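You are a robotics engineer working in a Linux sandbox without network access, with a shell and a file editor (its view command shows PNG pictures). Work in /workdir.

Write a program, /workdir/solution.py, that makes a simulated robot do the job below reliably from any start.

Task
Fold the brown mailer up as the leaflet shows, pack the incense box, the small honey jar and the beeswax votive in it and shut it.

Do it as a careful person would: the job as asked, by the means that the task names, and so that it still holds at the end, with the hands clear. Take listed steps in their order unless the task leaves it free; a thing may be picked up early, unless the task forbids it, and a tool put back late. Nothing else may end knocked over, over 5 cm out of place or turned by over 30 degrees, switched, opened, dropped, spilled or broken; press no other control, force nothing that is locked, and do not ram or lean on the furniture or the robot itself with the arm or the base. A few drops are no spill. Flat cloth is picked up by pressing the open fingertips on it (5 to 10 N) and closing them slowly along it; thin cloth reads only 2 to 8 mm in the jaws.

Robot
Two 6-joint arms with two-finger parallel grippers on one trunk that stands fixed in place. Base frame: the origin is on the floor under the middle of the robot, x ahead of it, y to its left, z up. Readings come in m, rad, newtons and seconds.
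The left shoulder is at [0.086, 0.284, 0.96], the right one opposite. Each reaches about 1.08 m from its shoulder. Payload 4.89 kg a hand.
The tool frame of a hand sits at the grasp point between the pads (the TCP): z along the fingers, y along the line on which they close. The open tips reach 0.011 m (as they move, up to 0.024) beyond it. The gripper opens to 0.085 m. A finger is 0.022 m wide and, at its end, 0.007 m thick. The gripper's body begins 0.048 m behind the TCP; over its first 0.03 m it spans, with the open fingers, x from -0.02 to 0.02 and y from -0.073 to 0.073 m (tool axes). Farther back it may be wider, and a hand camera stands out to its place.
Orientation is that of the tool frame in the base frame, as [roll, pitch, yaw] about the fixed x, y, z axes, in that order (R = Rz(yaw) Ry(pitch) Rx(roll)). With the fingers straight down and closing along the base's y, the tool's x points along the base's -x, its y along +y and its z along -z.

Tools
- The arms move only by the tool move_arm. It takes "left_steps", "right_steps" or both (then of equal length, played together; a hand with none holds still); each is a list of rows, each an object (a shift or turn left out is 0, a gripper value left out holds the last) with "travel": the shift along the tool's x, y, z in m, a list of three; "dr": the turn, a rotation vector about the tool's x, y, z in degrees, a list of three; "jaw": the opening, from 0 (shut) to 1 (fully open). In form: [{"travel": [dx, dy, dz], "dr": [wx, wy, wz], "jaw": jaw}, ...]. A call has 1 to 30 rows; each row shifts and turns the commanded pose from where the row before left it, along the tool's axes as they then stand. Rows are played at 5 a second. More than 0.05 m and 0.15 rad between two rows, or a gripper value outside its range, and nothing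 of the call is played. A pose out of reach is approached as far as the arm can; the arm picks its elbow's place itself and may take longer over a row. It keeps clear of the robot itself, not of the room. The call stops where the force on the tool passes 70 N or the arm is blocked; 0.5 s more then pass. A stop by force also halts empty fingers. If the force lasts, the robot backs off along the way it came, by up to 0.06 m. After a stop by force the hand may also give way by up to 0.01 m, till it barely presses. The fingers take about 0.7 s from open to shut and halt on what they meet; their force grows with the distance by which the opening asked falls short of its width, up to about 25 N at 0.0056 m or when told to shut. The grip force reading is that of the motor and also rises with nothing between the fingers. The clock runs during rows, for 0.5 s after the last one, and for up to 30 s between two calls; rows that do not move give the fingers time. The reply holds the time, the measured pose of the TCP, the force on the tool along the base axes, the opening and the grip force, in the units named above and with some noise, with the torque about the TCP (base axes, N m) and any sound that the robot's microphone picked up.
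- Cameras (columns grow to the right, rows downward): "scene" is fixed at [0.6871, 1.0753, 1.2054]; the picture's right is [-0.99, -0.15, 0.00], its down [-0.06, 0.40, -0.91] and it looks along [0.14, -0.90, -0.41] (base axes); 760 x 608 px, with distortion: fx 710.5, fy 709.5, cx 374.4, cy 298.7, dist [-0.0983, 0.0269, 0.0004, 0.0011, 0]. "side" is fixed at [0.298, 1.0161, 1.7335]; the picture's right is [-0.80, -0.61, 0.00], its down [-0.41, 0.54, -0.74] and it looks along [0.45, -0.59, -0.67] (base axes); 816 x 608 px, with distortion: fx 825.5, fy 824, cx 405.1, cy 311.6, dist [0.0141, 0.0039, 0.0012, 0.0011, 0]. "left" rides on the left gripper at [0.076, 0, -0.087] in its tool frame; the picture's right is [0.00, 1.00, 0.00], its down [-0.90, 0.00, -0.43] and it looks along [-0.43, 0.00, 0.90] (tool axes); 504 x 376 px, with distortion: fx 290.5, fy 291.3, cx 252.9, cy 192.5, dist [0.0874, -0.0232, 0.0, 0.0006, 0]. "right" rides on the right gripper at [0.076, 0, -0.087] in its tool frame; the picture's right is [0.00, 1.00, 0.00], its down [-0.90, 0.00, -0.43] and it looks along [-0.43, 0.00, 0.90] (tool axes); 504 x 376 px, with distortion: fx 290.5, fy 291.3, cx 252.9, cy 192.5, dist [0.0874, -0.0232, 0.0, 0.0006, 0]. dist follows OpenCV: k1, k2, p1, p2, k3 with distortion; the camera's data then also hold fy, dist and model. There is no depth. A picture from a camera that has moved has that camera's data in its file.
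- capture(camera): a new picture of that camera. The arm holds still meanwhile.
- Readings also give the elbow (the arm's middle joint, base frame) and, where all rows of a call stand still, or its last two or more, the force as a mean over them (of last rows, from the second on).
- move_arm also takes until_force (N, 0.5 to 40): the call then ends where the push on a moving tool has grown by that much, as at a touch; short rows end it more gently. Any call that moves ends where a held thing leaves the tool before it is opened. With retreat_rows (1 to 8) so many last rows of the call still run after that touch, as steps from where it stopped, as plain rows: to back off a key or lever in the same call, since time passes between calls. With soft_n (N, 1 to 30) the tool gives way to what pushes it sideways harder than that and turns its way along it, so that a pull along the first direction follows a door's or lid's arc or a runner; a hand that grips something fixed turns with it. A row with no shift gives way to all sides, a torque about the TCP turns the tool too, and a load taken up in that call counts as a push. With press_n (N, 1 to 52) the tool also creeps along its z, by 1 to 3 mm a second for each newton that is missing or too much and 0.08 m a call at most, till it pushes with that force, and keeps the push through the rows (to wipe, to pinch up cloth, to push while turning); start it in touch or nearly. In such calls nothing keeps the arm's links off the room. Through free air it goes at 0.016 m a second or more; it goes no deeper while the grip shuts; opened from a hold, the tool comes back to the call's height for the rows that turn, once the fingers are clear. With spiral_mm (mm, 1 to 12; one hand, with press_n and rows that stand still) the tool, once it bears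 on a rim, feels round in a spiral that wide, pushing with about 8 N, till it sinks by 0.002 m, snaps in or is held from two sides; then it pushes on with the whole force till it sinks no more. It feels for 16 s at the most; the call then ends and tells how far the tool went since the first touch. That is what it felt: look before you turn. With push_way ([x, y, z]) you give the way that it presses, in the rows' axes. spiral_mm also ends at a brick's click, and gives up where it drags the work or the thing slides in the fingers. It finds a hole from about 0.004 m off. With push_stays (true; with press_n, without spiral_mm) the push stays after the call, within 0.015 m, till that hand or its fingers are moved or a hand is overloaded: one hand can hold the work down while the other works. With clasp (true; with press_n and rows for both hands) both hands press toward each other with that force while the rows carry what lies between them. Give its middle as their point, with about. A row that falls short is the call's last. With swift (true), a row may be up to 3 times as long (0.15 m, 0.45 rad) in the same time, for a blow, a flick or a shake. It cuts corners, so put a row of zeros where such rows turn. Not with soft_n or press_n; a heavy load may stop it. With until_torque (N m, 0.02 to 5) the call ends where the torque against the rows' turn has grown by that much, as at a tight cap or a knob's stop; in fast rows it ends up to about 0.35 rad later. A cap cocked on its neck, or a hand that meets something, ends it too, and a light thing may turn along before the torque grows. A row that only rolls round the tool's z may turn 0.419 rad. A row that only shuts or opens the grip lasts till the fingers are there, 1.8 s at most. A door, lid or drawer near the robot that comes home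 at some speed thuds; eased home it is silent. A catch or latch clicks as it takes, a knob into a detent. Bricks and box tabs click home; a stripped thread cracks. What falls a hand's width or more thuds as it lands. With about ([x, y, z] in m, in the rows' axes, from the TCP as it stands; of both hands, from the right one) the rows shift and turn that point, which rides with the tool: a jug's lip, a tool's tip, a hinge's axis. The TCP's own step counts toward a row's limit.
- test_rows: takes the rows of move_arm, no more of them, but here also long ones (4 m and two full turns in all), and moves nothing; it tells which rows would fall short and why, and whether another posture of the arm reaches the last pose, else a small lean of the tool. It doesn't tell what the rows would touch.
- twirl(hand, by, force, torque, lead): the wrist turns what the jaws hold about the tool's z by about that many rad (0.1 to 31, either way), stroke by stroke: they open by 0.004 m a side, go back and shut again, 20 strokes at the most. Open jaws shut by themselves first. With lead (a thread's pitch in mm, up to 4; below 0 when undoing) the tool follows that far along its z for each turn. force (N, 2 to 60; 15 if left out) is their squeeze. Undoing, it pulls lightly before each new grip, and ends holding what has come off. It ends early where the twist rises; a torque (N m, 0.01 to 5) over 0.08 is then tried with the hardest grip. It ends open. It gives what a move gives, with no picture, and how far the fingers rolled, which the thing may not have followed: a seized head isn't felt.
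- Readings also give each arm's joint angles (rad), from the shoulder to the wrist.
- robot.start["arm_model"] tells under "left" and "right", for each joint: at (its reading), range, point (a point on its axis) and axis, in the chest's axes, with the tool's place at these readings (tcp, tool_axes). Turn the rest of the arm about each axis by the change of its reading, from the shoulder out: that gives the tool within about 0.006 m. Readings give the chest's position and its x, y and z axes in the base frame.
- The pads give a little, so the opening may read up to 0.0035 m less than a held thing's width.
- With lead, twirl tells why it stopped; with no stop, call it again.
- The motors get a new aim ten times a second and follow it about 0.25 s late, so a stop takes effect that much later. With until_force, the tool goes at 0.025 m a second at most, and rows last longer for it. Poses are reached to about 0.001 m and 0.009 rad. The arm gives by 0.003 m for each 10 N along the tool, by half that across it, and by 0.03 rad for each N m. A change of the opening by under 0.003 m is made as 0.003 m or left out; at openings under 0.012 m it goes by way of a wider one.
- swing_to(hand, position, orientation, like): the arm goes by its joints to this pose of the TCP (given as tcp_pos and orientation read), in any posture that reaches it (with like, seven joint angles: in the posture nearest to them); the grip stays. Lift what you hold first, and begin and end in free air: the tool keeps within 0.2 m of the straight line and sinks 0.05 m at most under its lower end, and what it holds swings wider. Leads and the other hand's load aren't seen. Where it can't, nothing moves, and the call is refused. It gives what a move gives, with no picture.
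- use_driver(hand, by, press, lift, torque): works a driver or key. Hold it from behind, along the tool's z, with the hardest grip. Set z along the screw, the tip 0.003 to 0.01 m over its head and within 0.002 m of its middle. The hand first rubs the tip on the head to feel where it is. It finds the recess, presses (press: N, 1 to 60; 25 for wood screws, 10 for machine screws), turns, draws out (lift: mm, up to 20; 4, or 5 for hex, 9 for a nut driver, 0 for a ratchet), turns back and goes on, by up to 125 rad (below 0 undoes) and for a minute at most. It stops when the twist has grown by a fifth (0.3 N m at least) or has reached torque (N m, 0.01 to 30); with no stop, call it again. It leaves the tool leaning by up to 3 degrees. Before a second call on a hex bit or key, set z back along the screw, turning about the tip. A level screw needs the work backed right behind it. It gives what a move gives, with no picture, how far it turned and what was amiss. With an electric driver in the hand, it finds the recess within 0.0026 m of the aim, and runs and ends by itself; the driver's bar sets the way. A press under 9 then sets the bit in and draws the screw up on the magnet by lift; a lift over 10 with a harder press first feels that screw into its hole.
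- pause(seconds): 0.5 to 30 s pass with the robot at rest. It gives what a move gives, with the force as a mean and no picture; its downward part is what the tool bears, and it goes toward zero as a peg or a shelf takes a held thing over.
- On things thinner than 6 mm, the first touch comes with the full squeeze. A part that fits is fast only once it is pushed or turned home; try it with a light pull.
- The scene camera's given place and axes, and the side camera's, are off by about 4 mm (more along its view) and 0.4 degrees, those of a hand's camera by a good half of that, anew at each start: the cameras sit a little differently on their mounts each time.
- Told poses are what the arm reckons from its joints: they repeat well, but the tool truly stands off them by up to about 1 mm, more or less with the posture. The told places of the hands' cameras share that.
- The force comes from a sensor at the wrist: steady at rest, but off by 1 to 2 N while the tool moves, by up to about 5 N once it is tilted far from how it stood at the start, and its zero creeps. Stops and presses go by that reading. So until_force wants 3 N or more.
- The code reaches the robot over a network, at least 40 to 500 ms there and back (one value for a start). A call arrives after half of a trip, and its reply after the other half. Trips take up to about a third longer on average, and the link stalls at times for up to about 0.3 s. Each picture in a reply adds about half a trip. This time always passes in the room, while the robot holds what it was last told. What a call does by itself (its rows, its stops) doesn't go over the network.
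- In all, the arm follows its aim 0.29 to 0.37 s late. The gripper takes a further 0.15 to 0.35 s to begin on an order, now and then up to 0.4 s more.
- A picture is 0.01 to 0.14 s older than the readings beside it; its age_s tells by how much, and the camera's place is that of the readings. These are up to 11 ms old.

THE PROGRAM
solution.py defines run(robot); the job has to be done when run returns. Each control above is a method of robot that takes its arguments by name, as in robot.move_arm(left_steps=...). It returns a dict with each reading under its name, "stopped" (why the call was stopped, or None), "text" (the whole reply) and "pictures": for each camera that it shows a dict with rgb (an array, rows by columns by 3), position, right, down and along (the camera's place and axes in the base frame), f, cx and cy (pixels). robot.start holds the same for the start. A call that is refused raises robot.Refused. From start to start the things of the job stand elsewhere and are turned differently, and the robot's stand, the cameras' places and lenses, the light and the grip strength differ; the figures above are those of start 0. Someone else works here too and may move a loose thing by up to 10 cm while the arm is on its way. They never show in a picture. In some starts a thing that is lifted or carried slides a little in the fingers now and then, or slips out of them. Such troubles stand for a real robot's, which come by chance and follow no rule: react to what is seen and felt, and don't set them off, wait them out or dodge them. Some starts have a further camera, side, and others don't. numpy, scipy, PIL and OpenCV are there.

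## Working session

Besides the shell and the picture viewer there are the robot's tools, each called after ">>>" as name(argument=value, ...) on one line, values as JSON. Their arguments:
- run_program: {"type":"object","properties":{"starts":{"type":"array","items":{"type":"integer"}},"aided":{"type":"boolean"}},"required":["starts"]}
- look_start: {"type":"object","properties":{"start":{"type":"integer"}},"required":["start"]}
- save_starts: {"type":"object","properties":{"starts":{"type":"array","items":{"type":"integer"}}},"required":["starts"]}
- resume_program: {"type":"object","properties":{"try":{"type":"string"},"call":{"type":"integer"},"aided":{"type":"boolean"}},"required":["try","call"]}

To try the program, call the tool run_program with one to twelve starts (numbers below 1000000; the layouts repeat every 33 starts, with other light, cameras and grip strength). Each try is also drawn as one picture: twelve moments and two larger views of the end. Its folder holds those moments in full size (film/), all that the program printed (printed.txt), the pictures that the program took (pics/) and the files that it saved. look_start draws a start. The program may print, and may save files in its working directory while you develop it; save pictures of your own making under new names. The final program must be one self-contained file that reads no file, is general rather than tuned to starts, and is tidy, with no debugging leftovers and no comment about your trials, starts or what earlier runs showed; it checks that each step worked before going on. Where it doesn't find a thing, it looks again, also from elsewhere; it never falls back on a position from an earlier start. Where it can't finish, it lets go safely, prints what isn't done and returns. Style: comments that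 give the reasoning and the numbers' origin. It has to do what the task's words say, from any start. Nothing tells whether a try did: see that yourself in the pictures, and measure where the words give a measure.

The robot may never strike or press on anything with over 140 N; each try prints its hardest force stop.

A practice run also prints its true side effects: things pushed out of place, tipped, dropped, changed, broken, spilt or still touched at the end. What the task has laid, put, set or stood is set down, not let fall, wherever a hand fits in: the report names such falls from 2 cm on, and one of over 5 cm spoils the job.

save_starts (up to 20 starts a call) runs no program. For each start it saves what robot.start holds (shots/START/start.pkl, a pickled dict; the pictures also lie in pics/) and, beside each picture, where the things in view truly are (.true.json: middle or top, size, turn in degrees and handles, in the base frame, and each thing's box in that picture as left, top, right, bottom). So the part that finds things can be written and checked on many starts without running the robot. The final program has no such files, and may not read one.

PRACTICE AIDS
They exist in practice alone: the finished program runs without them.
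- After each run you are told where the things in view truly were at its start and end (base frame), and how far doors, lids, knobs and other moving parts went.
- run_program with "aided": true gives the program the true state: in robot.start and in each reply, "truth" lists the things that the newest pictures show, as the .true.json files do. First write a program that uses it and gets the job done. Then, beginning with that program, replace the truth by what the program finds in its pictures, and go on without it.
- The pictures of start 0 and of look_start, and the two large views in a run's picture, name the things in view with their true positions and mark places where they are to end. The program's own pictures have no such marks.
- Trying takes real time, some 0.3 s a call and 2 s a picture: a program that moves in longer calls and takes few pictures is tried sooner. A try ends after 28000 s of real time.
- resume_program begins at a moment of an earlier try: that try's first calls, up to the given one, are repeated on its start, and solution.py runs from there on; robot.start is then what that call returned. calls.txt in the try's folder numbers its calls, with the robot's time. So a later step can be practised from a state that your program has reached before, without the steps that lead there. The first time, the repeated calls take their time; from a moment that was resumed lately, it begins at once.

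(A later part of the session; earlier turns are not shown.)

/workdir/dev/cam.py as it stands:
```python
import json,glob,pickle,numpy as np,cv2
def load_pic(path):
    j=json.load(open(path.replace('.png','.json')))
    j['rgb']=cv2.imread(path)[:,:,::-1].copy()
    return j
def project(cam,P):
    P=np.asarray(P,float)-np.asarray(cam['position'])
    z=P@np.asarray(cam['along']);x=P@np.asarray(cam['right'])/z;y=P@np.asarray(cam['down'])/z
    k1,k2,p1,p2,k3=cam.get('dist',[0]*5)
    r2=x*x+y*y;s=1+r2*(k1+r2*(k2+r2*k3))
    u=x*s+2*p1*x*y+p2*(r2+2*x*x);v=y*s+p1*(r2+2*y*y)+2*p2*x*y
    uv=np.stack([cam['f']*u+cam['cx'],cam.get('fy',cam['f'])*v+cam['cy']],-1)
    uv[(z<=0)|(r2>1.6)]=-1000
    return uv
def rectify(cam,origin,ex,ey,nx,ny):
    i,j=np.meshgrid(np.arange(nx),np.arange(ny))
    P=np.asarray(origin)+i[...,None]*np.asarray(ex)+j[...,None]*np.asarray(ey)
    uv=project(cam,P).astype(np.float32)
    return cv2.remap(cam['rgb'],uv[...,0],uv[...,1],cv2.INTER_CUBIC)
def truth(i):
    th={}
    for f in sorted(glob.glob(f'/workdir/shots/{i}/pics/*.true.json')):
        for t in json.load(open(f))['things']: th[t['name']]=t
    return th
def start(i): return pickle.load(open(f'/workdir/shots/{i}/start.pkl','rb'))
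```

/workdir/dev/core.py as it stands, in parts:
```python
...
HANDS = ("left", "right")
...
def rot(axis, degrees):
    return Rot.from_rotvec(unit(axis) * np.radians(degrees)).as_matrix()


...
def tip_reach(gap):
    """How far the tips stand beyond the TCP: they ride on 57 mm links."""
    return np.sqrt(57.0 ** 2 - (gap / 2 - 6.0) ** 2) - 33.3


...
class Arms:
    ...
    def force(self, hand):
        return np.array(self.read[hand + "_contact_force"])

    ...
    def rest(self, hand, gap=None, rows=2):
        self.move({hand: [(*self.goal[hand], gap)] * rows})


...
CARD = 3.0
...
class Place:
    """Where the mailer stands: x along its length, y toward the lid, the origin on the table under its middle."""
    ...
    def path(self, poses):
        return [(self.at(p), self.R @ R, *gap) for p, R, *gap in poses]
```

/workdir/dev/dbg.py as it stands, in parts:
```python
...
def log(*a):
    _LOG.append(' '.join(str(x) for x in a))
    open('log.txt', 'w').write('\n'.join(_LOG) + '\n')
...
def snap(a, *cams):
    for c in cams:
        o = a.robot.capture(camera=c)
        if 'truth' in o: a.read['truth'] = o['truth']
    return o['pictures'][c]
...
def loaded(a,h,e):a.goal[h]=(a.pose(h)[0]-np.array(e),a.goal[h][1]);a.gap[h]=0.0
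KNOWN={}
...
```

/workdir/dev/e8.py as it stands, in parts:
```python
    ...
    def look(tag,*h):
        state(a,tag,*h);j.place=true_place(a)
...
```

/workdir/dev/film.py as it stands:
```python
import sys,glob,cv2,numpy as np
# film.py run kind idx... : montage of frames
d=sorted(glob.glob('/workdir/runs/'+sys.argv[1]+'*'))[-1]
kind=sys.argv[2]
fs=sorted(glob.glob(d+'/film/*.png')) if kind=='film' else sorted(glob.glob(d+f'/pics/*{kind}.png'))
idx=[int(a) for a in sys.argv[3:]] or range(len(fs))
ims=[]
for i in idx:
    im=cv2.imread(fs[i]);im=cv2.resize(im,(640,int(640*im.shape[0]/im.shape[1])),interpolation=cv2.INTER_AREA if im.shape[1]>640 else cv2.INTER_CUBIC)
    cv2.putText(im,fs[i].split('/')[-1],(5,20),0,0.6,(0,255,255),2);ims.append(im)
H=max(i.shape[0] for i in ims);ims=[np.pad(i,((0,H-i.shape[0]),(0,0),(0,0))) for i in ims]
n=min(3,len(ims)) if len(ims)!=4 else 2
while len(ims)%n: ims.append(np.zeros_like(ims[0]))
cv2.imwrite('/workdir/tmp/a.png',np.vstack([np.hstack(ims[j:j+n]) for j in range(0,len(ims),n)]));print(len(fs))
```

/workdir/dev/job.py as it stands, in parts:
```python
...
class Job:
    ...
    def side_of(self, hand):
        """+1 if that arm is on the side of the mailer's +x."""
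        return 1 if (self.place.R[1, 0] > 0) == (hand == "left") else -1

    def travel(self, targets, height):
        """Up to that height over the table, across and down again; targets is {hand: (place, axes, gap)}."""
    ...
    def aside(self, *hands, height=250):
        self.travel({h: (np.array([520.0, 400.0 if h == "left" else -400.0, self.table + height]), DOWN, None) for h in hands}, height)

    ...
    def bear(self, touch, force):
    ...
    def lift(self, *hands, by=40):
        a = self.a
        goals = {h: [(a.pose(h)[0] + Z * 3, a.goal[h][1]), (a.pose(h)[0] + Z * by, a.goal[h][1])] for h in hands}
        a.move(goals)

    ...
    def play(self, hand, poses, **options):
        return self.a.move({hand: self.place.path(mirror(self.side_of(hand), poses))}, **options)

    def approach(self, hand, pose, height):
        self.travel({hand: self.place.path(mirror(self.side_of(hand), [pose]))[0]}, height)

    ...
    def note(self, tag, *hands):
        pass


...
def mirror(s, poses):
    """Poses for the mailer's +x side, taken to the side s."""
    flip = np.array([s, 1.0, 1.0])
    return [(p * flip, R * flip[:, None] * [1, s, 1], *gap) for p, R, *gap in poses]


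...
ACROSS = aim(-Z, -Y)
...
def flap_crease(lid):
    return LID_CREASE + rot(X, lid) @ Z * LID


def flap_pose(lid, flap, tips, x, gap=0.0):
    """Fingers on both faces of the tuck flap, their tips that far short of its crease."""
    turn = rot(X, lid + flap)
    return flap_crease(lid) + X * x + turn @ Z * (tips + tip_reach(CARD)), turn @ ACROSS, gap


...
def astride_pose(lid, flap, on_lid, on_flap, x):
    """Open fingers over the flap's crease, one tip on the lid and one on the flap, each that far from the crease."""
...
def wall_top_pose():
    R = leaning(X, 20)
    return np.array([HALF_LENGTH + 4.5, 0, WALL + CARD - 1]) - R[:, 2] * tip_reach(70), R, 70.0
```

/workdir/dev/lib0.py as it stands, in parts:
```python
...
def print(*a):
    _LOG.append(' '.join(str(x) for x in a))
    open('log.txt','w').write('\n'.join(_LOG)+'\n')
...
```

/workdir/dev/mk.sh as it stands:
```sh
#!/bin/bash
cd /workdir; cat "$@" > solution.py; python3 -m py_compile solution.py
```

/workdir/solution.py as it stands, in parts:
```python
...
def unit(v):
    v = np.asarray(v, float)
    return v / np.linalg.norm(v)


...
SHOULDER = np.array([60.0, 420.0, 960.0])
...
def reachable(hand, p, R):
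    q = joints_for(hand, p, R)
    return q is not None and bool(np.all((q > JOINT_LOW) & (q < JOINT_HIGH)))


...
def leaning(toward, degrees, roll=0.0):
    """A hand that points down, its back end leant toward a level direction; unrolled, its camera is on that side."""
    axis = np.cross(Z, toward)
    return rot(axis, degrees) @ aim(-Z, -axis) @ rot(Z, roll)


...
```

```bash
cd /workdir && cat > dev/logs.sh <<'E'
#!/bin/bash
cd /workdir; n=${1:-$(ls runs | tail -1 | cut -d_ -f1)}; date
for d in runs/${n}_*; do echo "== $d"; sed -E 's/ (Lbe|Lfe|Rbe|Rfe|Louter|Router|back|front)=(89|90)//g' $d/log.txt | cut -c1-${2:-260}; done
E
cat > dev/e13.py <<'E'
def main(robot):
    j=Job(robot);a=j.a
    j.look('start');h,o='left','right'
    p,R,g=j.place.path(mirror(j.side_of(o),[wall_top_pose()]))[0]
    j.travel({o:(p+Z*8,R,g)},200)
    j.bear({o:(p,R)},22);j.note('holding',o)
    p,R,_=flap_pose(0,0,22,0)
    j.approach(h,(p+Z*30,R,60.0),270)
    j.play(h,[(p,R,60.0)]+[(p,R,g) for g in (30,10,0,0)]);j.note('pinched',h)
    j.play(h,[flap_pose(-22*k,112*k,22,0) for k in np.linspace(0,1,17)]);a.rest(h,rows=3);j.note('bent',*HANDS)
    snap(a,'scene')
    j.play(h,[flap_pose(-22+17*k,112-50*k,22,0) for k in np.linspace(0,1,8)]);j.note('back',*HANDS)
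    j.play(h,[flap_pose(-5,62,22,0,g) for g in (20,40,40)]+[flap_pose(-5,62,70,0,40)]);j.note('free',*HANDS)
    snap(a,'scene')
E
dev/mk.sh dev/core.py dev/job.py dev/chk.py dev/dbg.py dev/e13.py
```

```text
(no output)
```

>>> resume_program(try="035_start16", call=157, aided=true)

```text
start 16: the program ran to its end; ended at 387 s after 13 calls; force stops 0; side effects: gift right side is still touched; gift right roll is still touched; picture: runs/036_start16/film.png
truly, at the start (base frame, m): brown mailer middle [0.842, 0.251, 0.741], turned 88.0 degrees; incense box middle [0.714, -0.174, 0.753], turned -66.0 degrees; brown mailer inside top [0.838, 0.251, 0.743], turned 88.0 degrees; small honey jar middle [0.924, 0.436, 0.759], turned -161.0 degrees; beeswax votive middle [0.735, 0.456, 0.756], turned -122.0 degrees; brown mailer right lid wing middle [0.682, 0.371, 0.741], turned to 0.0 degrees (shut 90.0, open 0.0); brown mailer left lid wing middle [0.674, 0.143, 0.741], turned to 0.0 degrees (shut 90.0, open 0.0); brown mailer right back ear middle [0.766, 0.377, 0.741], turned to 0.0 degrees (shut 90.0, open 0.0); brown mailer left back ear middle [0.756, 0.131, 0.741], turned to 0.0 degrees (shut 90.0, open 0.0); brown mailer tuck flap middle [0.6, 0.26, 0.741], turned to -0.0 degrees (shut 90.0, open 0.0); brown mailer right inner wall middle [0.85, 0.452, 0.741], turned to 0.0 degrees (shut 90.0, open 0.0); brown mailer right wall top middle [0.849, 0.419, 0.741], turned to 0.0 degrees (shut 90.0, open 0.0); brown mailer lid middle [0.678, 0.257, 0.741], turned to -0.0 degrees (shut 90.0, open 0.0); brown mailer left inner wall middle [0.835, 0.05, 0.741], turned to 0.0 degrees (shut 90.0, open 0.0); brown mailer right outer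 wall middle [0.848, 0.385, 0.741], turned to -0.0 degrees (shut 90.0, open 0.0); brown mailer left wall top middle [0.836, 0.083, 0.741], turned to 0.0 degrees (shut 90.0, open 0.0)
truly, at the end (base frame, m): brown mailer middle [0.701, 0.1, 0.742], turned -90.0 degrees; incense box middle [0.696, -0.189, 0.753], turned -34.0 degrees; brown mailer inside top [0.705, 0.1, 0.743], turned -90.0 degrees; small honey jar middle [0.924, 0.436, 0.759], turned -161.0 degrees; beeswax votive middle [0.735, 0.456, 0.756], turned -122.0 degrees; brown mailer right wall top middle [0.701, 0.0, 0.803], turned to 82.8 degrees (shut 90.0, open 0.0); brown mailer right outer wall middle [0.701, -0.003, 0.772], turned to 89.6 degrees (shut 90.0, open 0.0); brown mailer right inner wall middle [0.701, 0.004, 0.773], turned to 96.5 degrees (shut 90.0, open 0.0); brown mailer right lid wing middle [0.733, 0.008, 0.854], turned to 88.8 degrees (shut 90.0, open 0.0); brown mailer right back ear middle [0.73, 0.0, 0.771], turned to 89.5 degrees (shut 90.0, open 0.0); brown mailer right front ear middle [0.671, 0.0, 0.771], turned to 89.5 degrees (shut 90.0, open 0.0); brown mailer tuck flap middle [0.735, 0.1, 0.919], turned to 58.4 degrees (shut 90.0, open 0.0); brown mailer lid middle [0.756, 0.1, 0.853], turned to -1.1 degrees (shut 90.0, open 0.0); brown mailer back wall middle [0.754, 0.1, 0.772], turned to 89.3 degrees (shut 90.0, open 0.0); brown mailer front wall middle [0.648, 0.101, 0.772], turned to 89.5 degrees (shut 90.0, open 0.0); brown mailer left lid wing middle [0.735, 0.192, 0.854], turned to 88.9 degrees (shut 90.0, open 0.0)
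truly, parts that move: brown mailer right lid wing turns from 90 (shut) to 0 (open) degrees: 0 at the start, 0 to 162.9 on the way, 88.8 at the end; brown mailer left lid wing turns from 90 (shut) to 0 (open) degrees: 0 at the start, 0 to 162.4 on the way, 88.9 at the end; brown mailer right back ear turns from 90 (shut) to 0 (open) degrees: 0 at the start, 0 to 89.5 on the way, 89.5 at the end; brown mailer left back ear turns from 90 (shut) to 0 (open) degrees: 0 at the start, 0 to 0 on the way, 0 at the end; brown mailer tuck flap turns from 90 (shut) to 0 (open) degrees: -0 at the start, -1.3 to 107 on the way, 58.4 at the end; brown mailer right inner wall turns from 90 (shut) to 0 (open) degrees: 0 at the start, 0 to 96.5 on the way, 96.5 at the end; brown mailer right wall top turns from 90 (shut) to 0 (open) degrees: 0 at the start, 0 to 82.8 on the way, 82.8 at the end; brown mailer lid turns from 90 (shut) to 0 (open) degrees: -0 at the start, -11.7 to 0.7 on the way, -1.1 at the end
```

```bash
cd /workdir && dev/logs.sh; python3 dev/film.py 036 scene
```

```text
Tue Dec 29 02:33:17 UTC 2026
== runs/036_start16
start #0 t=359.8 box [698, 100, 741] -90 Lwing=89 Ltop=94
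   CLOSE (-14, 'right', 22, 24, ('h', 'right lid wing')) ['run', 'main', '_checked_travel']
holding #5 t=369.9 box [699, 100, 742] -90 Lwing=89 Rinner=96 Rwing=89 Rtop=83 | r F[-3.2  0.2 22.3] e[ 4.  -0.4 11.8] g71.6
pinched #7 t=376.4 box [699, 100, 741] -90 Lwing=89 Rinner=96 Rwing=89 Rtop=83 | l F[0.2 1.2 1.2] e[ 0.6  1.4 -0.2] g2.7
bent #9 t=381.9 box [702, 100, 741] -91 back=85 Lwing=89 lid=-12 Rinner=96 Rwing=89 Rtop=83 tuck flap=107 | l F[-2.1  4.2  4.7] e[-1.   1.5  2. ] g2.7 | r F[-0.7  0.4 20.9] e[ 5.  -0.8 11.7] g71.6
back #11 t=384.7 box [701, 100, 741] -90 Lwing=89 lid=-2 Rinner=96 Rwing=89 Rtop=83 tuck flap=61 | l F[0.1 2.9 3.5] e[-0.1  1.8 -0.2] g3.2 | r F[-1.1 -0.3 20.7] e[ 5.  -0.9 11.6] g71.6
free #12 t=387.1 box [701, 100, 742] -90 Lwing=89 Rinner=96 Rwing=89 Rtop=83 tuck flap=58 | l F[0.1 2.4 0.7] e[ 0.6  1.5 -0.2] g40.0 | r F[-0.9  0.  20.9] e[ 5.  -0.9 11.6] g71.6
3
```

View /workdir/tmp/a.png

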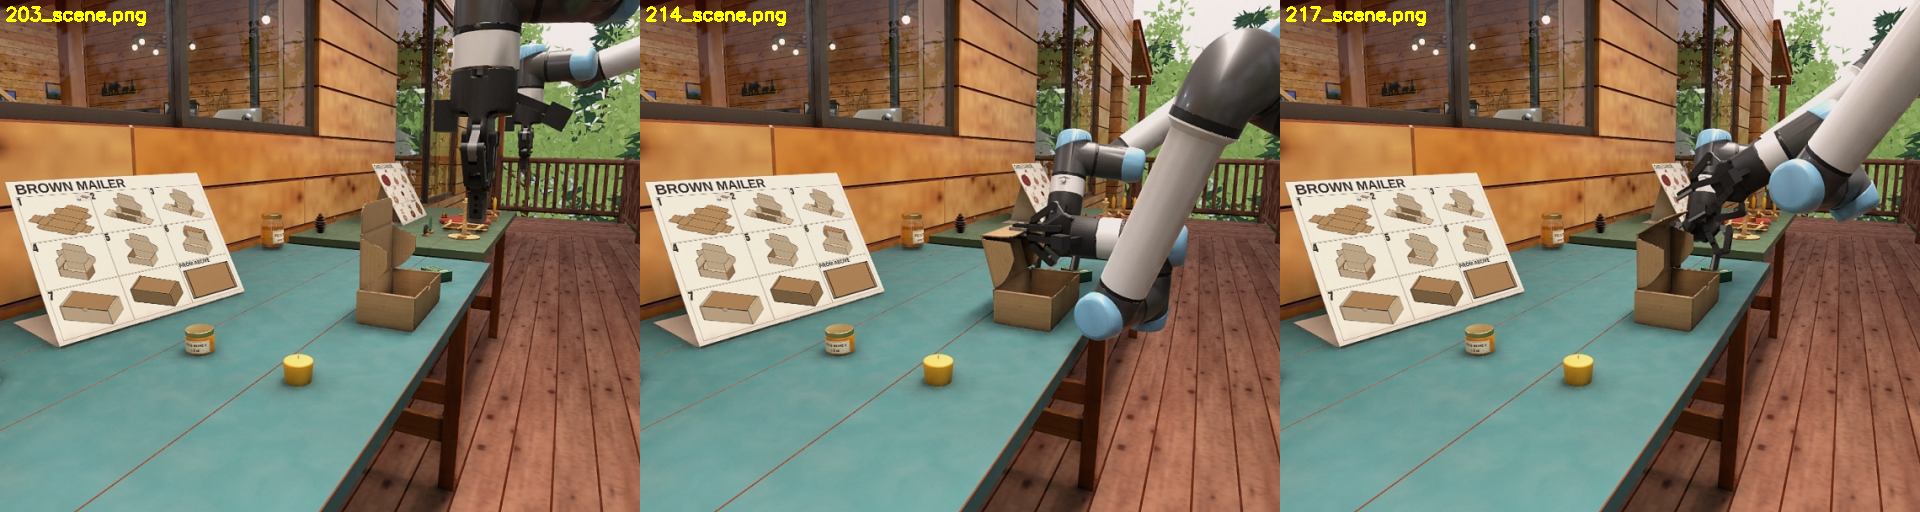

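```bash
cd /workdir && cat >> dev/job.py <<'E'


def behind_pose(lid, on_lid, x, gap=72.0):
    """Open fingers that lean back a little, the rear tip on the lid's outside."""
    R = rot(X, -13) @ ACROSS
    return flap_crease(lid) + rot(X, lid) @ [x, CARD / 2, -on_lid] + R @ [0, gap / 2, -tip_reach(gap)], R, gap
E
cat > dev/e14.py <<'E'
def main(robot):
    j=Job(robot);a=j.a
    j.look('start');h,o='left','right';loaded(a,o,(5,-.9,11.6));a.gap[o]=70;a.gap[h]=40
    KNOWN.update({'right lid wing':89})
    j.approach(h,behind_pose(-7,14,0),260)
    j.play(h,[behind_pose(l,d,0) for l,d in ((0,14),(10,15),(20,18),(30,22))],step=15);j.note('30',*HANDS)
    j.play(h,[behind_pose(40,25,0)],step=15);j.note('40',*HANDS)
    for k in ((40,58,25,35),(43,72,26,33),(46,86,28,32),(48,100,29,31),(50,112,30,30),(58,112,30,30),(66,112,30,30)):
        j.play(h,[astride_pose(*k,0)],step=8,turn=5);j.note(f'V {k}',h)
    snap(a,'scene')
E
dev/mk.sh dev/core.py dev/job.py dev/chk.py dev/dbg.py dev/e14.py
```

```text
(no output)
```

>>> resume_program(try="036_start16", call=170, aided=true)

```text
start 16: the program ran to its end; ended at 406 s after 12 calls; force stops 0; side effects: gift lid is still touched; gift flap is still touched; gift right side is still touched; gift right roll is still touched; picture: runs/037_start16/film.png
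truly, at the start (base frame, m): brown mailer middle [0.842, 0.251, 0.741], turned 88.0 degrees; incense box middle [0.714, -0.174, 0.753], turned -66.0 degrees; brown mailer inside top [0.838, 0.251, 0.743], turned 88.0 degrees; small honey jar middle [0.924, 0.436, 0.759], turned -161.0 degrees; beeswax votive middle [0.735, 0.456, 0.756], turned -122.0 degrees; brown mailer right lid wing middle [0.682, 0.371, 0.741], turned to 0.0 degrees (shut 90.0, open 0.0); brown mailer left lid wing middle [0.674, 0.143, 0.741], turned to 0.0 degrees (shut 90.0, open 0.0); brown mailer right back ear middle [0.766, 0.377, 0.741], turned to 0.0 degrees (shut 90.0, open 0.0); brown mailer left back ear middle [0.756, 0.131, 0.741], turned to 0.0 degrees (shut 90.0, open 0.0); brown mailer tuck flap middle [0.6, 0.26, 0.741], turned to -0.0 degrees (shut 90.0, open 0.0); brown mailer right inner wall middle [0.85, 0.452, 0.741], turned to 0.0 degrees (shut 90.0, open 0.0); brown mailer right wall top middle [0.849, 0.419, 0.741], turned to 0.0 degrees (shut 90.0, open 0.0); brown mailer lid middle [0.678, 0.257, 0.741], turned to -0.0 degrees (shut 90.0, open 0.0); brown mailer left inner wall middle [0.835, 0.05, 0.741], turned to 0.0 degrees (shut 90.0, open 0.0); brown mailer right outer wall middle [0.848, 0.385, 0.741], turned to -0.0 degrees (shut 90.0, open 0.0); brown mailer left wall top middle [0.836, 0.083, 0.741], turned to 0.0 degrees (shut 90.0, open 0.0)
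truly, at the end (base frame, m): brown mailer middle [0.703, 0.101, 0.741], turned -90.0 degrees; incense box middle [0.696, -0.189, 0.753], turned -34.0 degrees; brown mailer inside top [0.707, 0.101, 0.743], turned -90.0 degrees; small honey jar middle [0.924, 0.436, 0.759], turned -161.0 degrees; beeswax votive middle [0.735, 0.456, 0.756], turned -122.0 degrees; brown mailer right wall top middle [0.703, 0.001, 0.803], turned to 82.8 degrees (shut 90.0, open 0.0); brown mailer right lid wing middle [0.698, 0.008, 0.803], turned to 88.8 degrees (shut 90.0, open 0.0); brown mailer tuck flap middle [0.66, 0.101, 0.818], turned to 109.9 degrees (shut 90.0, open 0.0); brown mailer right outer wall middle [0.703, -0.002, 0.772], turned to 90.2 degrees (shut 90.0, open 0.0); brown mailer right inner wall middle [0.703, 0.005, 0.773], turned to 96.5 degrees (shut 90.0, open 0.0); brown mailer lid middle [0.708, 0.101, 0.824], turned to 64.2 degrees (shut 90.0, open 0.0); brown mailer right back ear middle [0.731, 0.001, 0.77], turned to 89.7 degrees (shut 90.0, open 0.0); brown mailer front wall middle [0.651, 0.101, 0.772], turned to 89.5 degrees (shut 90.0, open 0.0); brown mailer left lid wing middle [0.7, 0.193, 0.803], turned to 88.8 degrees (shut 90.0, open 0.0); brown mailer back wall middle [0.755, 0.1, 0.772], turned to 91.3 degrees (shut 90.0, open 0.0); brown mailer left wall top middle [0.704, 0.201, 0.802], turned to 93.9 degrees (shut 90.0, open 0.0)
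truly, parts that move: brown mailer right lid wing turns from 90 (shut) to 0 (open) degrees: 0 at the start, 0 to 88.9 on the way, 88.8 at the end; brown mailer left lid wing turns from 90 (shut) to 0 (open) degrees: 0 at the start, 0 to 88.9 on the way, 88.8 at the end; brown mailer right back ear turns from 90 (shut) to 0 (open) degrees: 0 at the start, 0 to 89.7 on the way, 89.7 at the end; brown mailer left back ear turns from 90 (shut) to 0 (open) degrees: 0 at the start, 0 to 0 on the way, 0 at the end; brown mailer tuck flap turns from 90 (shut) to 0 (open) degrees: -0 at the start, -0 to 111.9 on the way, 109.9 at the end; brown mailer right inner wall turns from 90 (shut) to 0 (open) degrees: 0 at the start, 0 to 96.5 on the way, 96.5 at the end; brown mailer right wall top turns from 90 (shut) to 0 (open) degrees: 0 at the start, 0 to 82.8 on the way, 82.8 at the end; brown mailer lid turns from 90 (shut) to 0 (open) degrees: -0 at the start, -11.7 to 64.2 on the way, 64.2 at the end
```

```bash
cd /workdir && dev/logs.sh; python3 - <<'E'
import cv2,glob
f=sorted(glob.glob('/workdir/runs/037*/pics/*scene.png'))[-1]
im=cv2.imread(f)[180:420,360:660];cv2.imwrite('/workdir/tmp/a.png',cv2.resize(im,None,fx=3,fy=3,interpolation=cv2.INTER_CUBIC))
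E
```

```text
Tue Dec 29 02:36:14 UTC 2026
== runs/037_start16
start #0 t=387.2 box [701, 100, 742] -90 Lwing=89 Ltop=94 Rinner=96 Rwing=89 Rtop=83 tuck flap=58
30 #2 t=392.9 box [701, 100, 741] -90 back=91 Lwing=89 Ltop=94 lid=26 Rinner=96 Rwing=89 Rtop=83 tuck flap=58 | l F[2.4 1.1 2.3] e[ 0.4 -0.6  0.6] g73.2 | r F[-1.6 -0.3 20.7] e[ 5.  -0.9 11.6] g71.6
40 #3 t=393.9 box [701, 100, 741] -90 back=91 Lwing=89 Ltop=94 lid=36 Rinner=96 Rwing=89 Rtop=83 tuck flap=58 | l F[1.8 1.1 3.1] e[ 0.1 -0.7  1.3] g73.2 | r F[-1.6  0.  21.2] e[ 5.  -0.9 11.6] g71.6
V (40, 58, 25, 35) #4 t=395.0 box [701, 100, 741] -90 back=91 Lwing=89 Ltop=94 lid=37 Rinner=96 Rwing=89 Rtop=83 tuck flap=61 | l F[1.8 0.8 1.5] e[ 0.2 -1.5  0.2] g54.5
V (43, 72, 26, 33) #5 t=396.8 box [701, 100, 741] -90 back=91 Lwing=89 Ltop=94 lid=40 Rinner=96 Rwing=89 Rtop=83 tuck flap=74 | l F[0.3 1.5 1.4] e[ 0.1 -0.9  0.2] g50.0
V (46, 86, 28, 32) #6 t=398.6 box [701, 100, 741] -90 back=91 Lwing=89 Ltop=94 lid=42 Rinner=96 Rwing=89 Rtop=83 tuck flap=87 | l F[-0.8 -1.   3. ] e[ 0.2 -1.   1.4] g46.0
V (48, 100, 29, 31) #7 t=400.4 box [701, 100, 741] -90 back=91 Lwing=89 Ltop=94 lid=44 Rinner=96 Rwing=89 Rtop=83 tuck flap=101 | l F[-1.9  1.1  4.1] e[ 0.3 -0.6  1.4] g40.8
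V (50, 112, 30, 30) #8 t=401.5 box [701, 100, 741] -90 back=91 Lwing=89 Ltop=94 lid=48 Rinner=96 Rwing=89 Rtop=83 tuck flap=112 | l F[-2.8  0.4  3.2] e[-0.5 -0.6  1.6] g34.0
   STOP: 403.0 stopped in row 2 (left hand): the held thing left the tool; the commanded pose is now the measured one
V (58, 112, 30, 30) #10 t=405.0 box [703, 101, 741] -90 back=91 Lwing=89 Ltop=94 lid=56 Rinner=96 Rwing=89 Rtop=83 tuck flap=111 | l F[0.9 1.  2.7] e[ 0.7  0.  -0.2] g36.4
V (66, 112, 30, 30) #11 t=406.2 box [703, 101, 741] -90 back=91 Lwing=89 Ltop=94 lid=64 Rinner=96 Rwing=89 Rtop=83 tuck flap=110 | l F[1.4 3.  3.1] e[ 0.1  0.3 -0.5] g36.4
```

View /workdir/tmp/a.png

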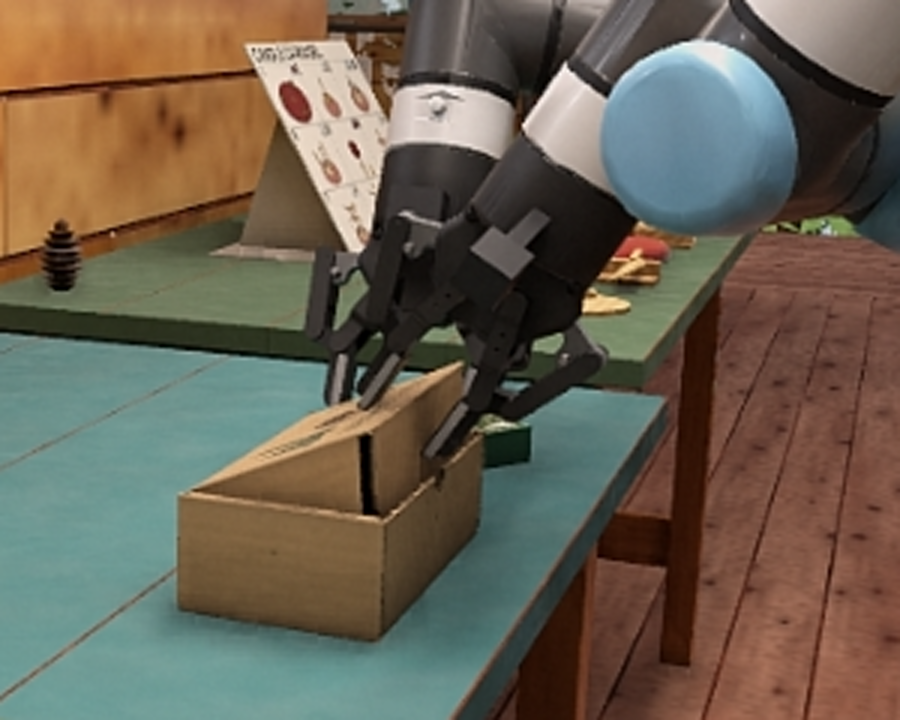

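```bash
cd /workdir && python3 - <<'E'
s=open('dev/job.py').read()
s=s.replace('''def behind_pose(lid, on_lid, x, gap=72.0):
    """Open fingers that lean back a little, the rear tip on the lid's outside."""
    R = rot(X, -13) @ ACROSS''','''def behind_pose(lid, on_lid, x, gap=72.0, lean=-13):
    """Open fingers, leaning that much toward the front, the rear tip on the lid's outside."""
    R = rot(X, lean) @ ACROSS''')
open('dev/job.py','w').write(s)
E
cat > dev/e15.py <<'E'
def main(robot):
    j=Job(robot);a=j.a
    j.place=Place(701,100,-90);h,o='left','right';loaded(a,o,(5,-.9,11.6));a.gap[o]=70;a.gap[h]=36
    j.play(h,[behind_pose(67,30,0,50,25)],step=5);j.note('opened',*HANDS)
    for l,d in ((74,27),(81,24),(87,22),(90,22),(92,22),(94,22),(97,22)):
        j.play(h,[behind_pose(l,d,0,50,15)],step=5);j.note(f'{l}',h)
        if a.force(h)[2]>20:break
    j.lift(h,by=40);j.note('lifted',h)
    j.lift(o,by=40)
    j.aside(*HANDS);snap(a,'scene');j.note('end')
    robot.pause(seconds=20);snap(a,'scene');j.note('later')
E
dev/mk.sh dev/core.py dev/job.py dev/chk.py dev/dbg.py dev/e15.py
```

```text
(no output)
```

>>> resume_program(try="037_start16", call=182, aided=true)

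```text
start 16: the program ran to its end; ended at 443 s after 15 calls; force stops 0; side effects: none; picture: runs/038_start16/film.png
truly, at the start (base frame, m): brown mailer middle [0.842, 0.251, 0.741], turned 88.0 degrees; incense box middle [0.714, -0.174, 0.753], turned -66.0 degrees; brown mailer inside top [0.838, 0.251, 0.743], turned 88.0 degrees; small honey jar middle [0.924, 0.436, 0.759], turned -161.0 degrees; beeswax votive middle [0.735, 0.456, 0.756], turned -122.0 degrees; brown mailer right lid wing middle [0.682, 0.371, 0.741], turned to 0.0 degrees (shut 90.0, open 0.0); brown mailer left lid wing middle [0.674, 0.143, 0.741], turned to 0.0 degrees (shut 90.0, open 0.0); brown mailer right back ear middle [0.766, 0.377, 0.741], turned to 0.0 degrees (shut 90.0, open 0.0); brown mailer left back ear middle [0.756, 0.131, 0.741], turned to 0.0 degrees (shut 90.0, open 0.0); brown mailer tuck flap middle [0.6, 0.26, 0.741], turned to -0.0 degrees (shut 90.0, open 0.0); brown mailer right inner wall middle [0.85, 0.452, 0.741], turned to 0.0 degrees (shut 90.0, open 0.0); brown mailer right wall top middle [0.849, 0.419, 0.741], turned to 0.0 degrees (shut 90.0, open 0.0); brown mailer lid middle [0.678, 0.257, 0.741], turned to -0.0 degrees (shut 90.0, open 0.0); brown mailer left inner wall middle [0.835, 0.05, 0.741], turned to 0.0 degrees (shut 90.0, open 0.0); brown mailer right outer wall middle [0.848, 0.385, 0.741], turned to -0.0 degrees (shut 90.0, open 0.0); brown mailer left wall top middle [0.836, 0.083, 0.741], turned to 0.0 degrees (shut 90.0, open 0.0)
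truly, at the end (base frame, m): brown mailer middle [0.703, 0.101, 0.741], turned -90.0 degrees; incense box middle [0.696, -0.189, 0.753], turned -34.0 degrees; brown mailer inside top [0.707, 0.101, 0.743], turned -90.0 degrees; small honey jar middle [0.924, 0.436, 0.759], turned -161.0 degrees; beeswax votive middle [0.735, 0.456, 0.756], turned -122.0 degrees; brown mailer left wall top middle [0.704, 0.201, 0.802], turned to 93.9 degrees (shut 90.0, open 0.0); brown mailer left outer wall middle [0.704, 0.205, 0.772], turned to 89.6 degrees (shut 90.0, open 0.0); brown mailer left lid wing middle [0.705, 0.194, 0.778], turned to 89.0 degrees (shut 90.0, open 0.0); brown mailer left inner wall middle [0.704, 0.198, 0.772], turned to 85.4 degrees (shut 90.0, open 0.0); brown mailer front wall middle [0.65, 0.102, 0.772], turned to 89.3 degrees (shut 90.0, open 0.0); brown mailer tuck flap middle [0.653, 0.102, 0.771], turned to 88.1 degrees (shut 90.0, open 0.0); brown mailer lid middle [0.704, 0.101, 0.8], turned to 91.5 degrees (shut 90.0, open 0.0); brown mailer back wall middle [0.755, 0.101, 0.772], turned to 91.1 degrees (shut 90.0, open 0.0)
truly, parts that move: brown mailer right lid wing turns from 90 (shut) to 0 (open) degrees: 0 at the start, 0 to 89.1 on the way, 89 at the end; brown mailer left lid wing turns from 90 (shut) to 0 (open) degrees: 0 at the start, 0 to 89 on the way, 89 at the end; brown mailer right back ear turns from 90 (shut) to 0 (open) degrees: 0 at the start, 0 to 89.8 on the way, 89.5 at the end; brown mailer left back ear turns from 90 (shut) to 0 (open) degrees: 0 at the start, 0 to 89.5 on the way, 89.5 at the end; brown mailer tuck flap turns from 90 (shut) to 0 (open) degrees: -0 at the start, -0 to 111.9 on the way, 88.1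 at the end; brown mailer right inner wall turns from 90 (shut) to 0 (open) degrees: 0 at the start, 0 to 96.5 on the way, 96.5 at the end; brown mailer right wall top turns from 90 (shut) to 0 (open) degrees: 0 at the start, 0 to 82.8 on the way, 82.8 at the end; brown mailer lid turns from 90 (shut) to 0 (open) degrees: -0 at the start, -1.1 to 91.5 on the way, 91.5 at the end
```

```bash
cd /workdir && dev/logs.sh; python3 - <<'E'
import cv2,glob
f=sorted(glob.glob('/workdir/runs/038*/pics/*scene.png'))[-1]
im=cv2.imread(f)[260:420,400:620];cv2.imwrite('/workdir/tmp/a.png',cv2.resize(im,None,fx=3,fy=3,interpolation=cv2.INTER_CUBIC))
E
```

```text
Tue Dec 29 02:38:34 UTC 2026
== runs/038_start16
opened #1 t=407.5 box [703, 101, 741] -90 back=91 Lwing=89 Ltop=94 lid=64 Rinner=96 Rwing=89 Rtop=83 tuck flap=105 | l F[4.3 1.4 2.8] e[ 1.8 -0.3 -0.2] g50.4 | r F[ 1.2 -0.9 25.8] e[ 4.9 -1.  11.6] g72.8
74 #2 t=408.6 box [703, 101, 741] -90 back=91 Lwing=89 Ltop=94 lid=72 Rinner=96 Rwing=89 Rtop=83 tuck flap=103 | l F[3.1 2.1 2.7] e[ 0.6 -0.2 -0.3] g50.4
81 #3 t=409.8 box [703, 101, 741] -90 back=91 Lwing=89 Ltop=94 lid=79 Rinner=96 Rwing=89 Rtop=83 tuck flap=99 | l F[2.3 1.  2.6] e[ 1.  -0.2 -0.2] g50.4
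87 #4 t=410.9 box [703, 101, 741] -90 back=91 Lwing=89 lid=85 Rinner=96 Rwing=89 Rtop=83 tuck flap=94 | l F[2.3 1.  1.9] e[ 0.2 -0.4 -0.6] g50.0
90 #5 t=411.9 box [703, 101, 741] -90 back=91 Lwing=89 lid=88 Rinner=96 Rwing=89 Rtop=83 tuck flap=92 | l F[1.1 1.2 3.4] e[ 0.2 -0.3 -0.1] g50.0
92 #6 t=412.8 box [703, 101, 741] -90 back=91 Lwing=89 lid=91 Rinner=96 Rwing=89 Rtop=83 tuck flap=89 | l F[0.  0.6 2.3] e[ 0.2 -0.1 -0.6] g50.0
94 #7 t=413.8 box [703, 101, 741] -90 back=91 Lwing=89 lid=92 Rinner=96 Rwing=89 Rtop=83 tuck flap=88 | l F[-0.5  3.4  5.7] e[ 0.5 -0.1  0.8] g50.0
97 #8 t=414.7 box [703, 101, 741] -90 back=91 lid=92 Rinner=96 Rwing=89 Rtop=83 tuck flap=88 | l F[-0.1  2.1 12.8] e[ 0.7 -0.1  4.3] g50.8
lifted #9 t=415.9 box [703, 101, 741] -90 back=91 Ltop=94 lid=92 Rinner=96 Rwing=89 Rtop=83 tuck flap=88 | l F[ 0.6  0.8 -0.3] e[ 0.6 -0.4 -1.4] g49.6
   STOP: 417.0 stopped in row 2 (right hand): the held thing left the tool; the commanded pose is now the measured one
end #13 t=422.4 box [703, 101, 741] -90 back=91 Linner=85 Lwing=89 Ltop=94 lid=92 tuck flap=88
later #15 t=422.4 box [703, 101, 741] -90 back=91 Linner=85 Lwing=89 Ltop=94 lid=92 tuck flap=88
```

View /workdir/tmp/a.png

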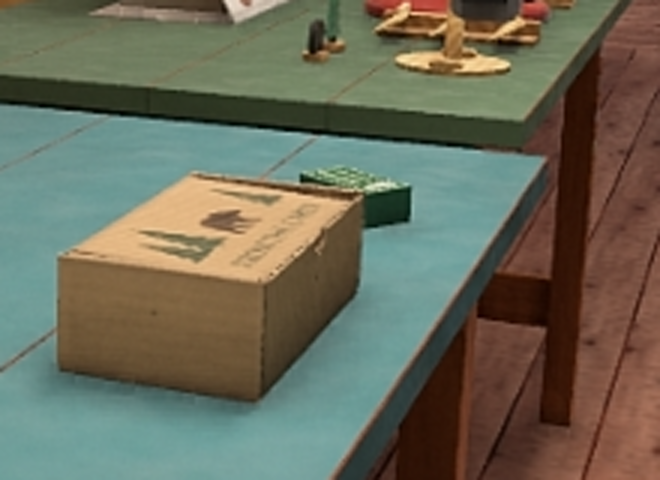

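```bash
cd /workdir
cat > tmp/t10.py <<'E'
import sys;sys.path.insert(0,'/workdir/dev')
from cam import *
exec(open('/workdir/solution.py').read())
names=set()
for i in range(33):
    t=truth(i);s=start(i);names|={k for k in t if 'mailer' not in k}
    m=t['brown mailer'];o=f"{i:2d} M({m['centre'][0]*1000:.0f},{m['centre'][1]*1000:.0f},{m['yaw']:.0f}) "
    for n in('incense box','small honey jar','beeswax votive'):
        if n not in t:o+=' ? ';continue
        c=np.array(t[n]['centre'])*1000;h='left' if c[1]>0 else 'right';sh=SHOULDER*[1,1 if h=='left' else -1,1]
        u=unit(np.r_[(sh-c)[:2],0]);lam=next((l for l in range(0,60,2) if reachable(h,c+Z*15,leaning(u,l)) and reachable(h,c+Z*45,leaning(u,l))),99)
        o+=f" {n.split()[-1][0]}({c[0]:.0f},{c[1]:.0f}"+(f",{t[n]['yaw']:.0f}" if n[0]=='i' else '')+f") l{lam}"
    print(o,'|',np.round(np.array(s['left_tcp_pos'])*1000).astype(int),np.round(np.array(s['right_tcp_pos'])*1000).astype(int),'side' in s['pictures'])
print(names)
E
python3 tmp/t10.py
```

```text
 0 M(764,171,-115)  b(783,-85,-32) l0 j(937,580) l0 v(847,538) l0 | [ 522  372 1010] [ 556  -66 1078] True
 1 M(719,200,-97)  b(959,-3,-94) l20 j(903,407) l0 v(815,566) l0 | [ 541  412 1002] [ 560  -25 1022] True
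 2 M(803,332,-137)  b(907,-18,-122) l6 j(883,607) l0 v(701,505) l0 | [ 500  460 1048] [ 560   -6 1080] True
 3 M(751,258,-100)  b(817,-125,-23) l0 j(861,470) l0 v(936,481) l0 | [ 498  467 1017] [ 556  -72 1060] True
 4 M(761,202,-89)  b(916,-22,-90) l8 j(856,552) l0 v(893,413) l0 | [624 497 980] [ 552 -101 1060] True
 5 M(775,97,-112)  b(795,-171,106) l0 j(869,425) l0 v(992,347) l6 | [ 571  371 1013] [ 548 -116 1062] True
 6 M(837,289,105)  b(947,9,-36) l16 j(989,561) l6 v(699,605) l0 | [ 498  466 1064] [ 559   42 1020] True
 7 M(757,182,-92)  b(918,-83,-110) l2 j(835,632) l0 v(772,501) l0 | [585 446 995] [558 -52 984] True
 8 M(734,228,-56)  b(797,-97,124) l0 j(871,457) l0 v(868,591) l0 | [468 446 978] [ 560    4 1020] True
 9 M(768,264,-116)  b(943,-101,73) l6 j(744,605) l0 v(916,564) l0 | [583 528 979] [612 -30 991] True
10 M(759,183,-77)  b(911,-86,54) l0 j(1006,472) l8 v(900,545) l0 | [ 541  406 1072] [ 558  -50 1048] True
11 M(772,211,-88)  b(995,-9,0) l28 j(776,538) l0 v(885,550) l0 | [ 565  416 1069] [593 -22 996] True
12 M(805,223,-70)  b(896,-135,-26) l0 j(806,544) l0 v(915,471) l0 | [ 601  414 1037] [ 561   -6 1024] True
13 M(703,104,-103)  b(795,-184,128) l0 j(866,457) l0 v(921,298) l0 | [ 628  484 1066] [648 -78 992] True
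14 M(785,332,150)  b(824,-1,41) l0 j(738,680) l0 v(792,557) l0 | [ 399  505 1011] [560  29 978] True
15 M(778,237,-119)  b(792,-20,0) l0 j(708,645) l0 v(878,674) l0 | [486 507 995] [606 -32 978] True
16 M(842,251,88)  b(714,-174,-66) l0 j(924,436) l0 v(735,456) l0 | [ 599  516 1037] [ 558  -54 1023] True
17 M(767,232,-101)  b(854,-2,-98) l0 j(1052,387) l20 v(916,421) l0 | [ 475  455 1014] [ 557  -60 1078] True
18 M(746,275,-121)  b(757,39,-100) l0 j(875,505) l0 v(942,403) l0 | [ 579  450 1035] [ 560  -29 1024] True
19 M(740,198,-103)  b(997,-84,-165) l20 j(932,451) l0 v(830,466) l0 | [ 523  432 1076] [ 608 -103 1025] True
20 M(750,199,-101)  b(980,-60,139) l18 j(868,521) l0 v(770,487) l0 | [ 476  460 1027] [ 559  -41 1007] True
21 M(749,180,-120)  b(890,-88,156) l0 j(856,482) l0 v(958,389) l0 | [ 545  418 1002] [ 658  -77 1000] True
22 M(737,138,-99)  b(881,-240,138) l0 j(808,530) l0 v(895,427) l0 | [ 478  383 1045] [ 597  -45 1020] True
23 M(743,298,28)  b(836,-54,160) l0 j(886,632) l0 v(747,628) l0 | [ 446  438 1078] [560 -24 994] True
24 M(793,216,-87)  b(924,-79,-105) l4 j(880,431) l0 v(693,542) l0 | [ 557  492 1027] [ 551 -106 1000] True
25 M(765,251,-107)  b(907,-84,-4) l0 j(992,580) l8 v(920,402) l0 | [ 499  356 1037] [ 556  -71 1053] True
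26 M(769,119,-82)  b(815,-222,121) l0 j(672,429) l0 v(901,370) l0 | [631 475 993] [ 555  -77 1038] True
27 M(720,-338,-72)  b(946,-573,-157) l0 j(782,-25) l0 v(920,-62) l4 | [ 561  -12 1053] [ 530 -527  986] True
28 M(787,137,-88)  b(989,-180,166) l12 j(848,467) l0 v(920,359) l0 | [546 368 972] [ 538 -156 1034] True
29 M(728,150,-87)  b(858,-131,-126) l0 j(1014,314) l12 v(815,362) l0 | [ 584  339 1007] [ 606 -138 1051] True
30 M(710,189,-98)  b(801,-47,104) l0 j(830,468) l0 v(916,475) l0 | [ 504  440 1015] [ 560  -25 1010] True
31 M(787,230,-85)  b(1007,-16,12) l32 j(802,518) l0 v(908,428) l0 | [ 527  421 1047] [561   2 988] True
32 M(790,190,-90)  b(918,-47,-60) l6 j(952,426) l0 v(800,494) l0 | [ 529  401 1072] [ 604 -124  999] True
{'small honey jar', 'beeswax votive', 'incense box'}
```

```bash
cd /workdir && python3 - <<'E'
import cv2,numpy as np
ims=[]
for i in (0,3,6,9,11,14,17,20,23,27,29,31):
    for c in (['left'] if i%2 else ['right']):
        im=cv2.imread(f'shots/{i}/pics/000_{c}.png');cv2.putText(im,f'{i}{c}',(5,20),0,0.7,(0,255,255),2);ims.append(cv2.resize(im,(440,328),interpolation=cv2.INTER_AREA))
cv2.imwrite('tmp/a.png',np.vstack([np.hstack(ims[j:j+4]) for j in (0,4,8)]))
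E
cat shots/3/pics/000_left.json | tr -d ' \n' | cut -c1-700
```

```text
{"position":[0.4218,0.4669,1.1044],"right":[0.0001,1.0,-0.0007],"down":[0.9027,0.0002,0.4303],"along":[0.4303,-0.0007,-0.9027],"f":290.5,"cx":252.9,"cy":192.5,"fy":291.3,"dist":[0.0874,-0.0232,0.0,0.0006,0],"model":"radial","age_s":0.047}
```

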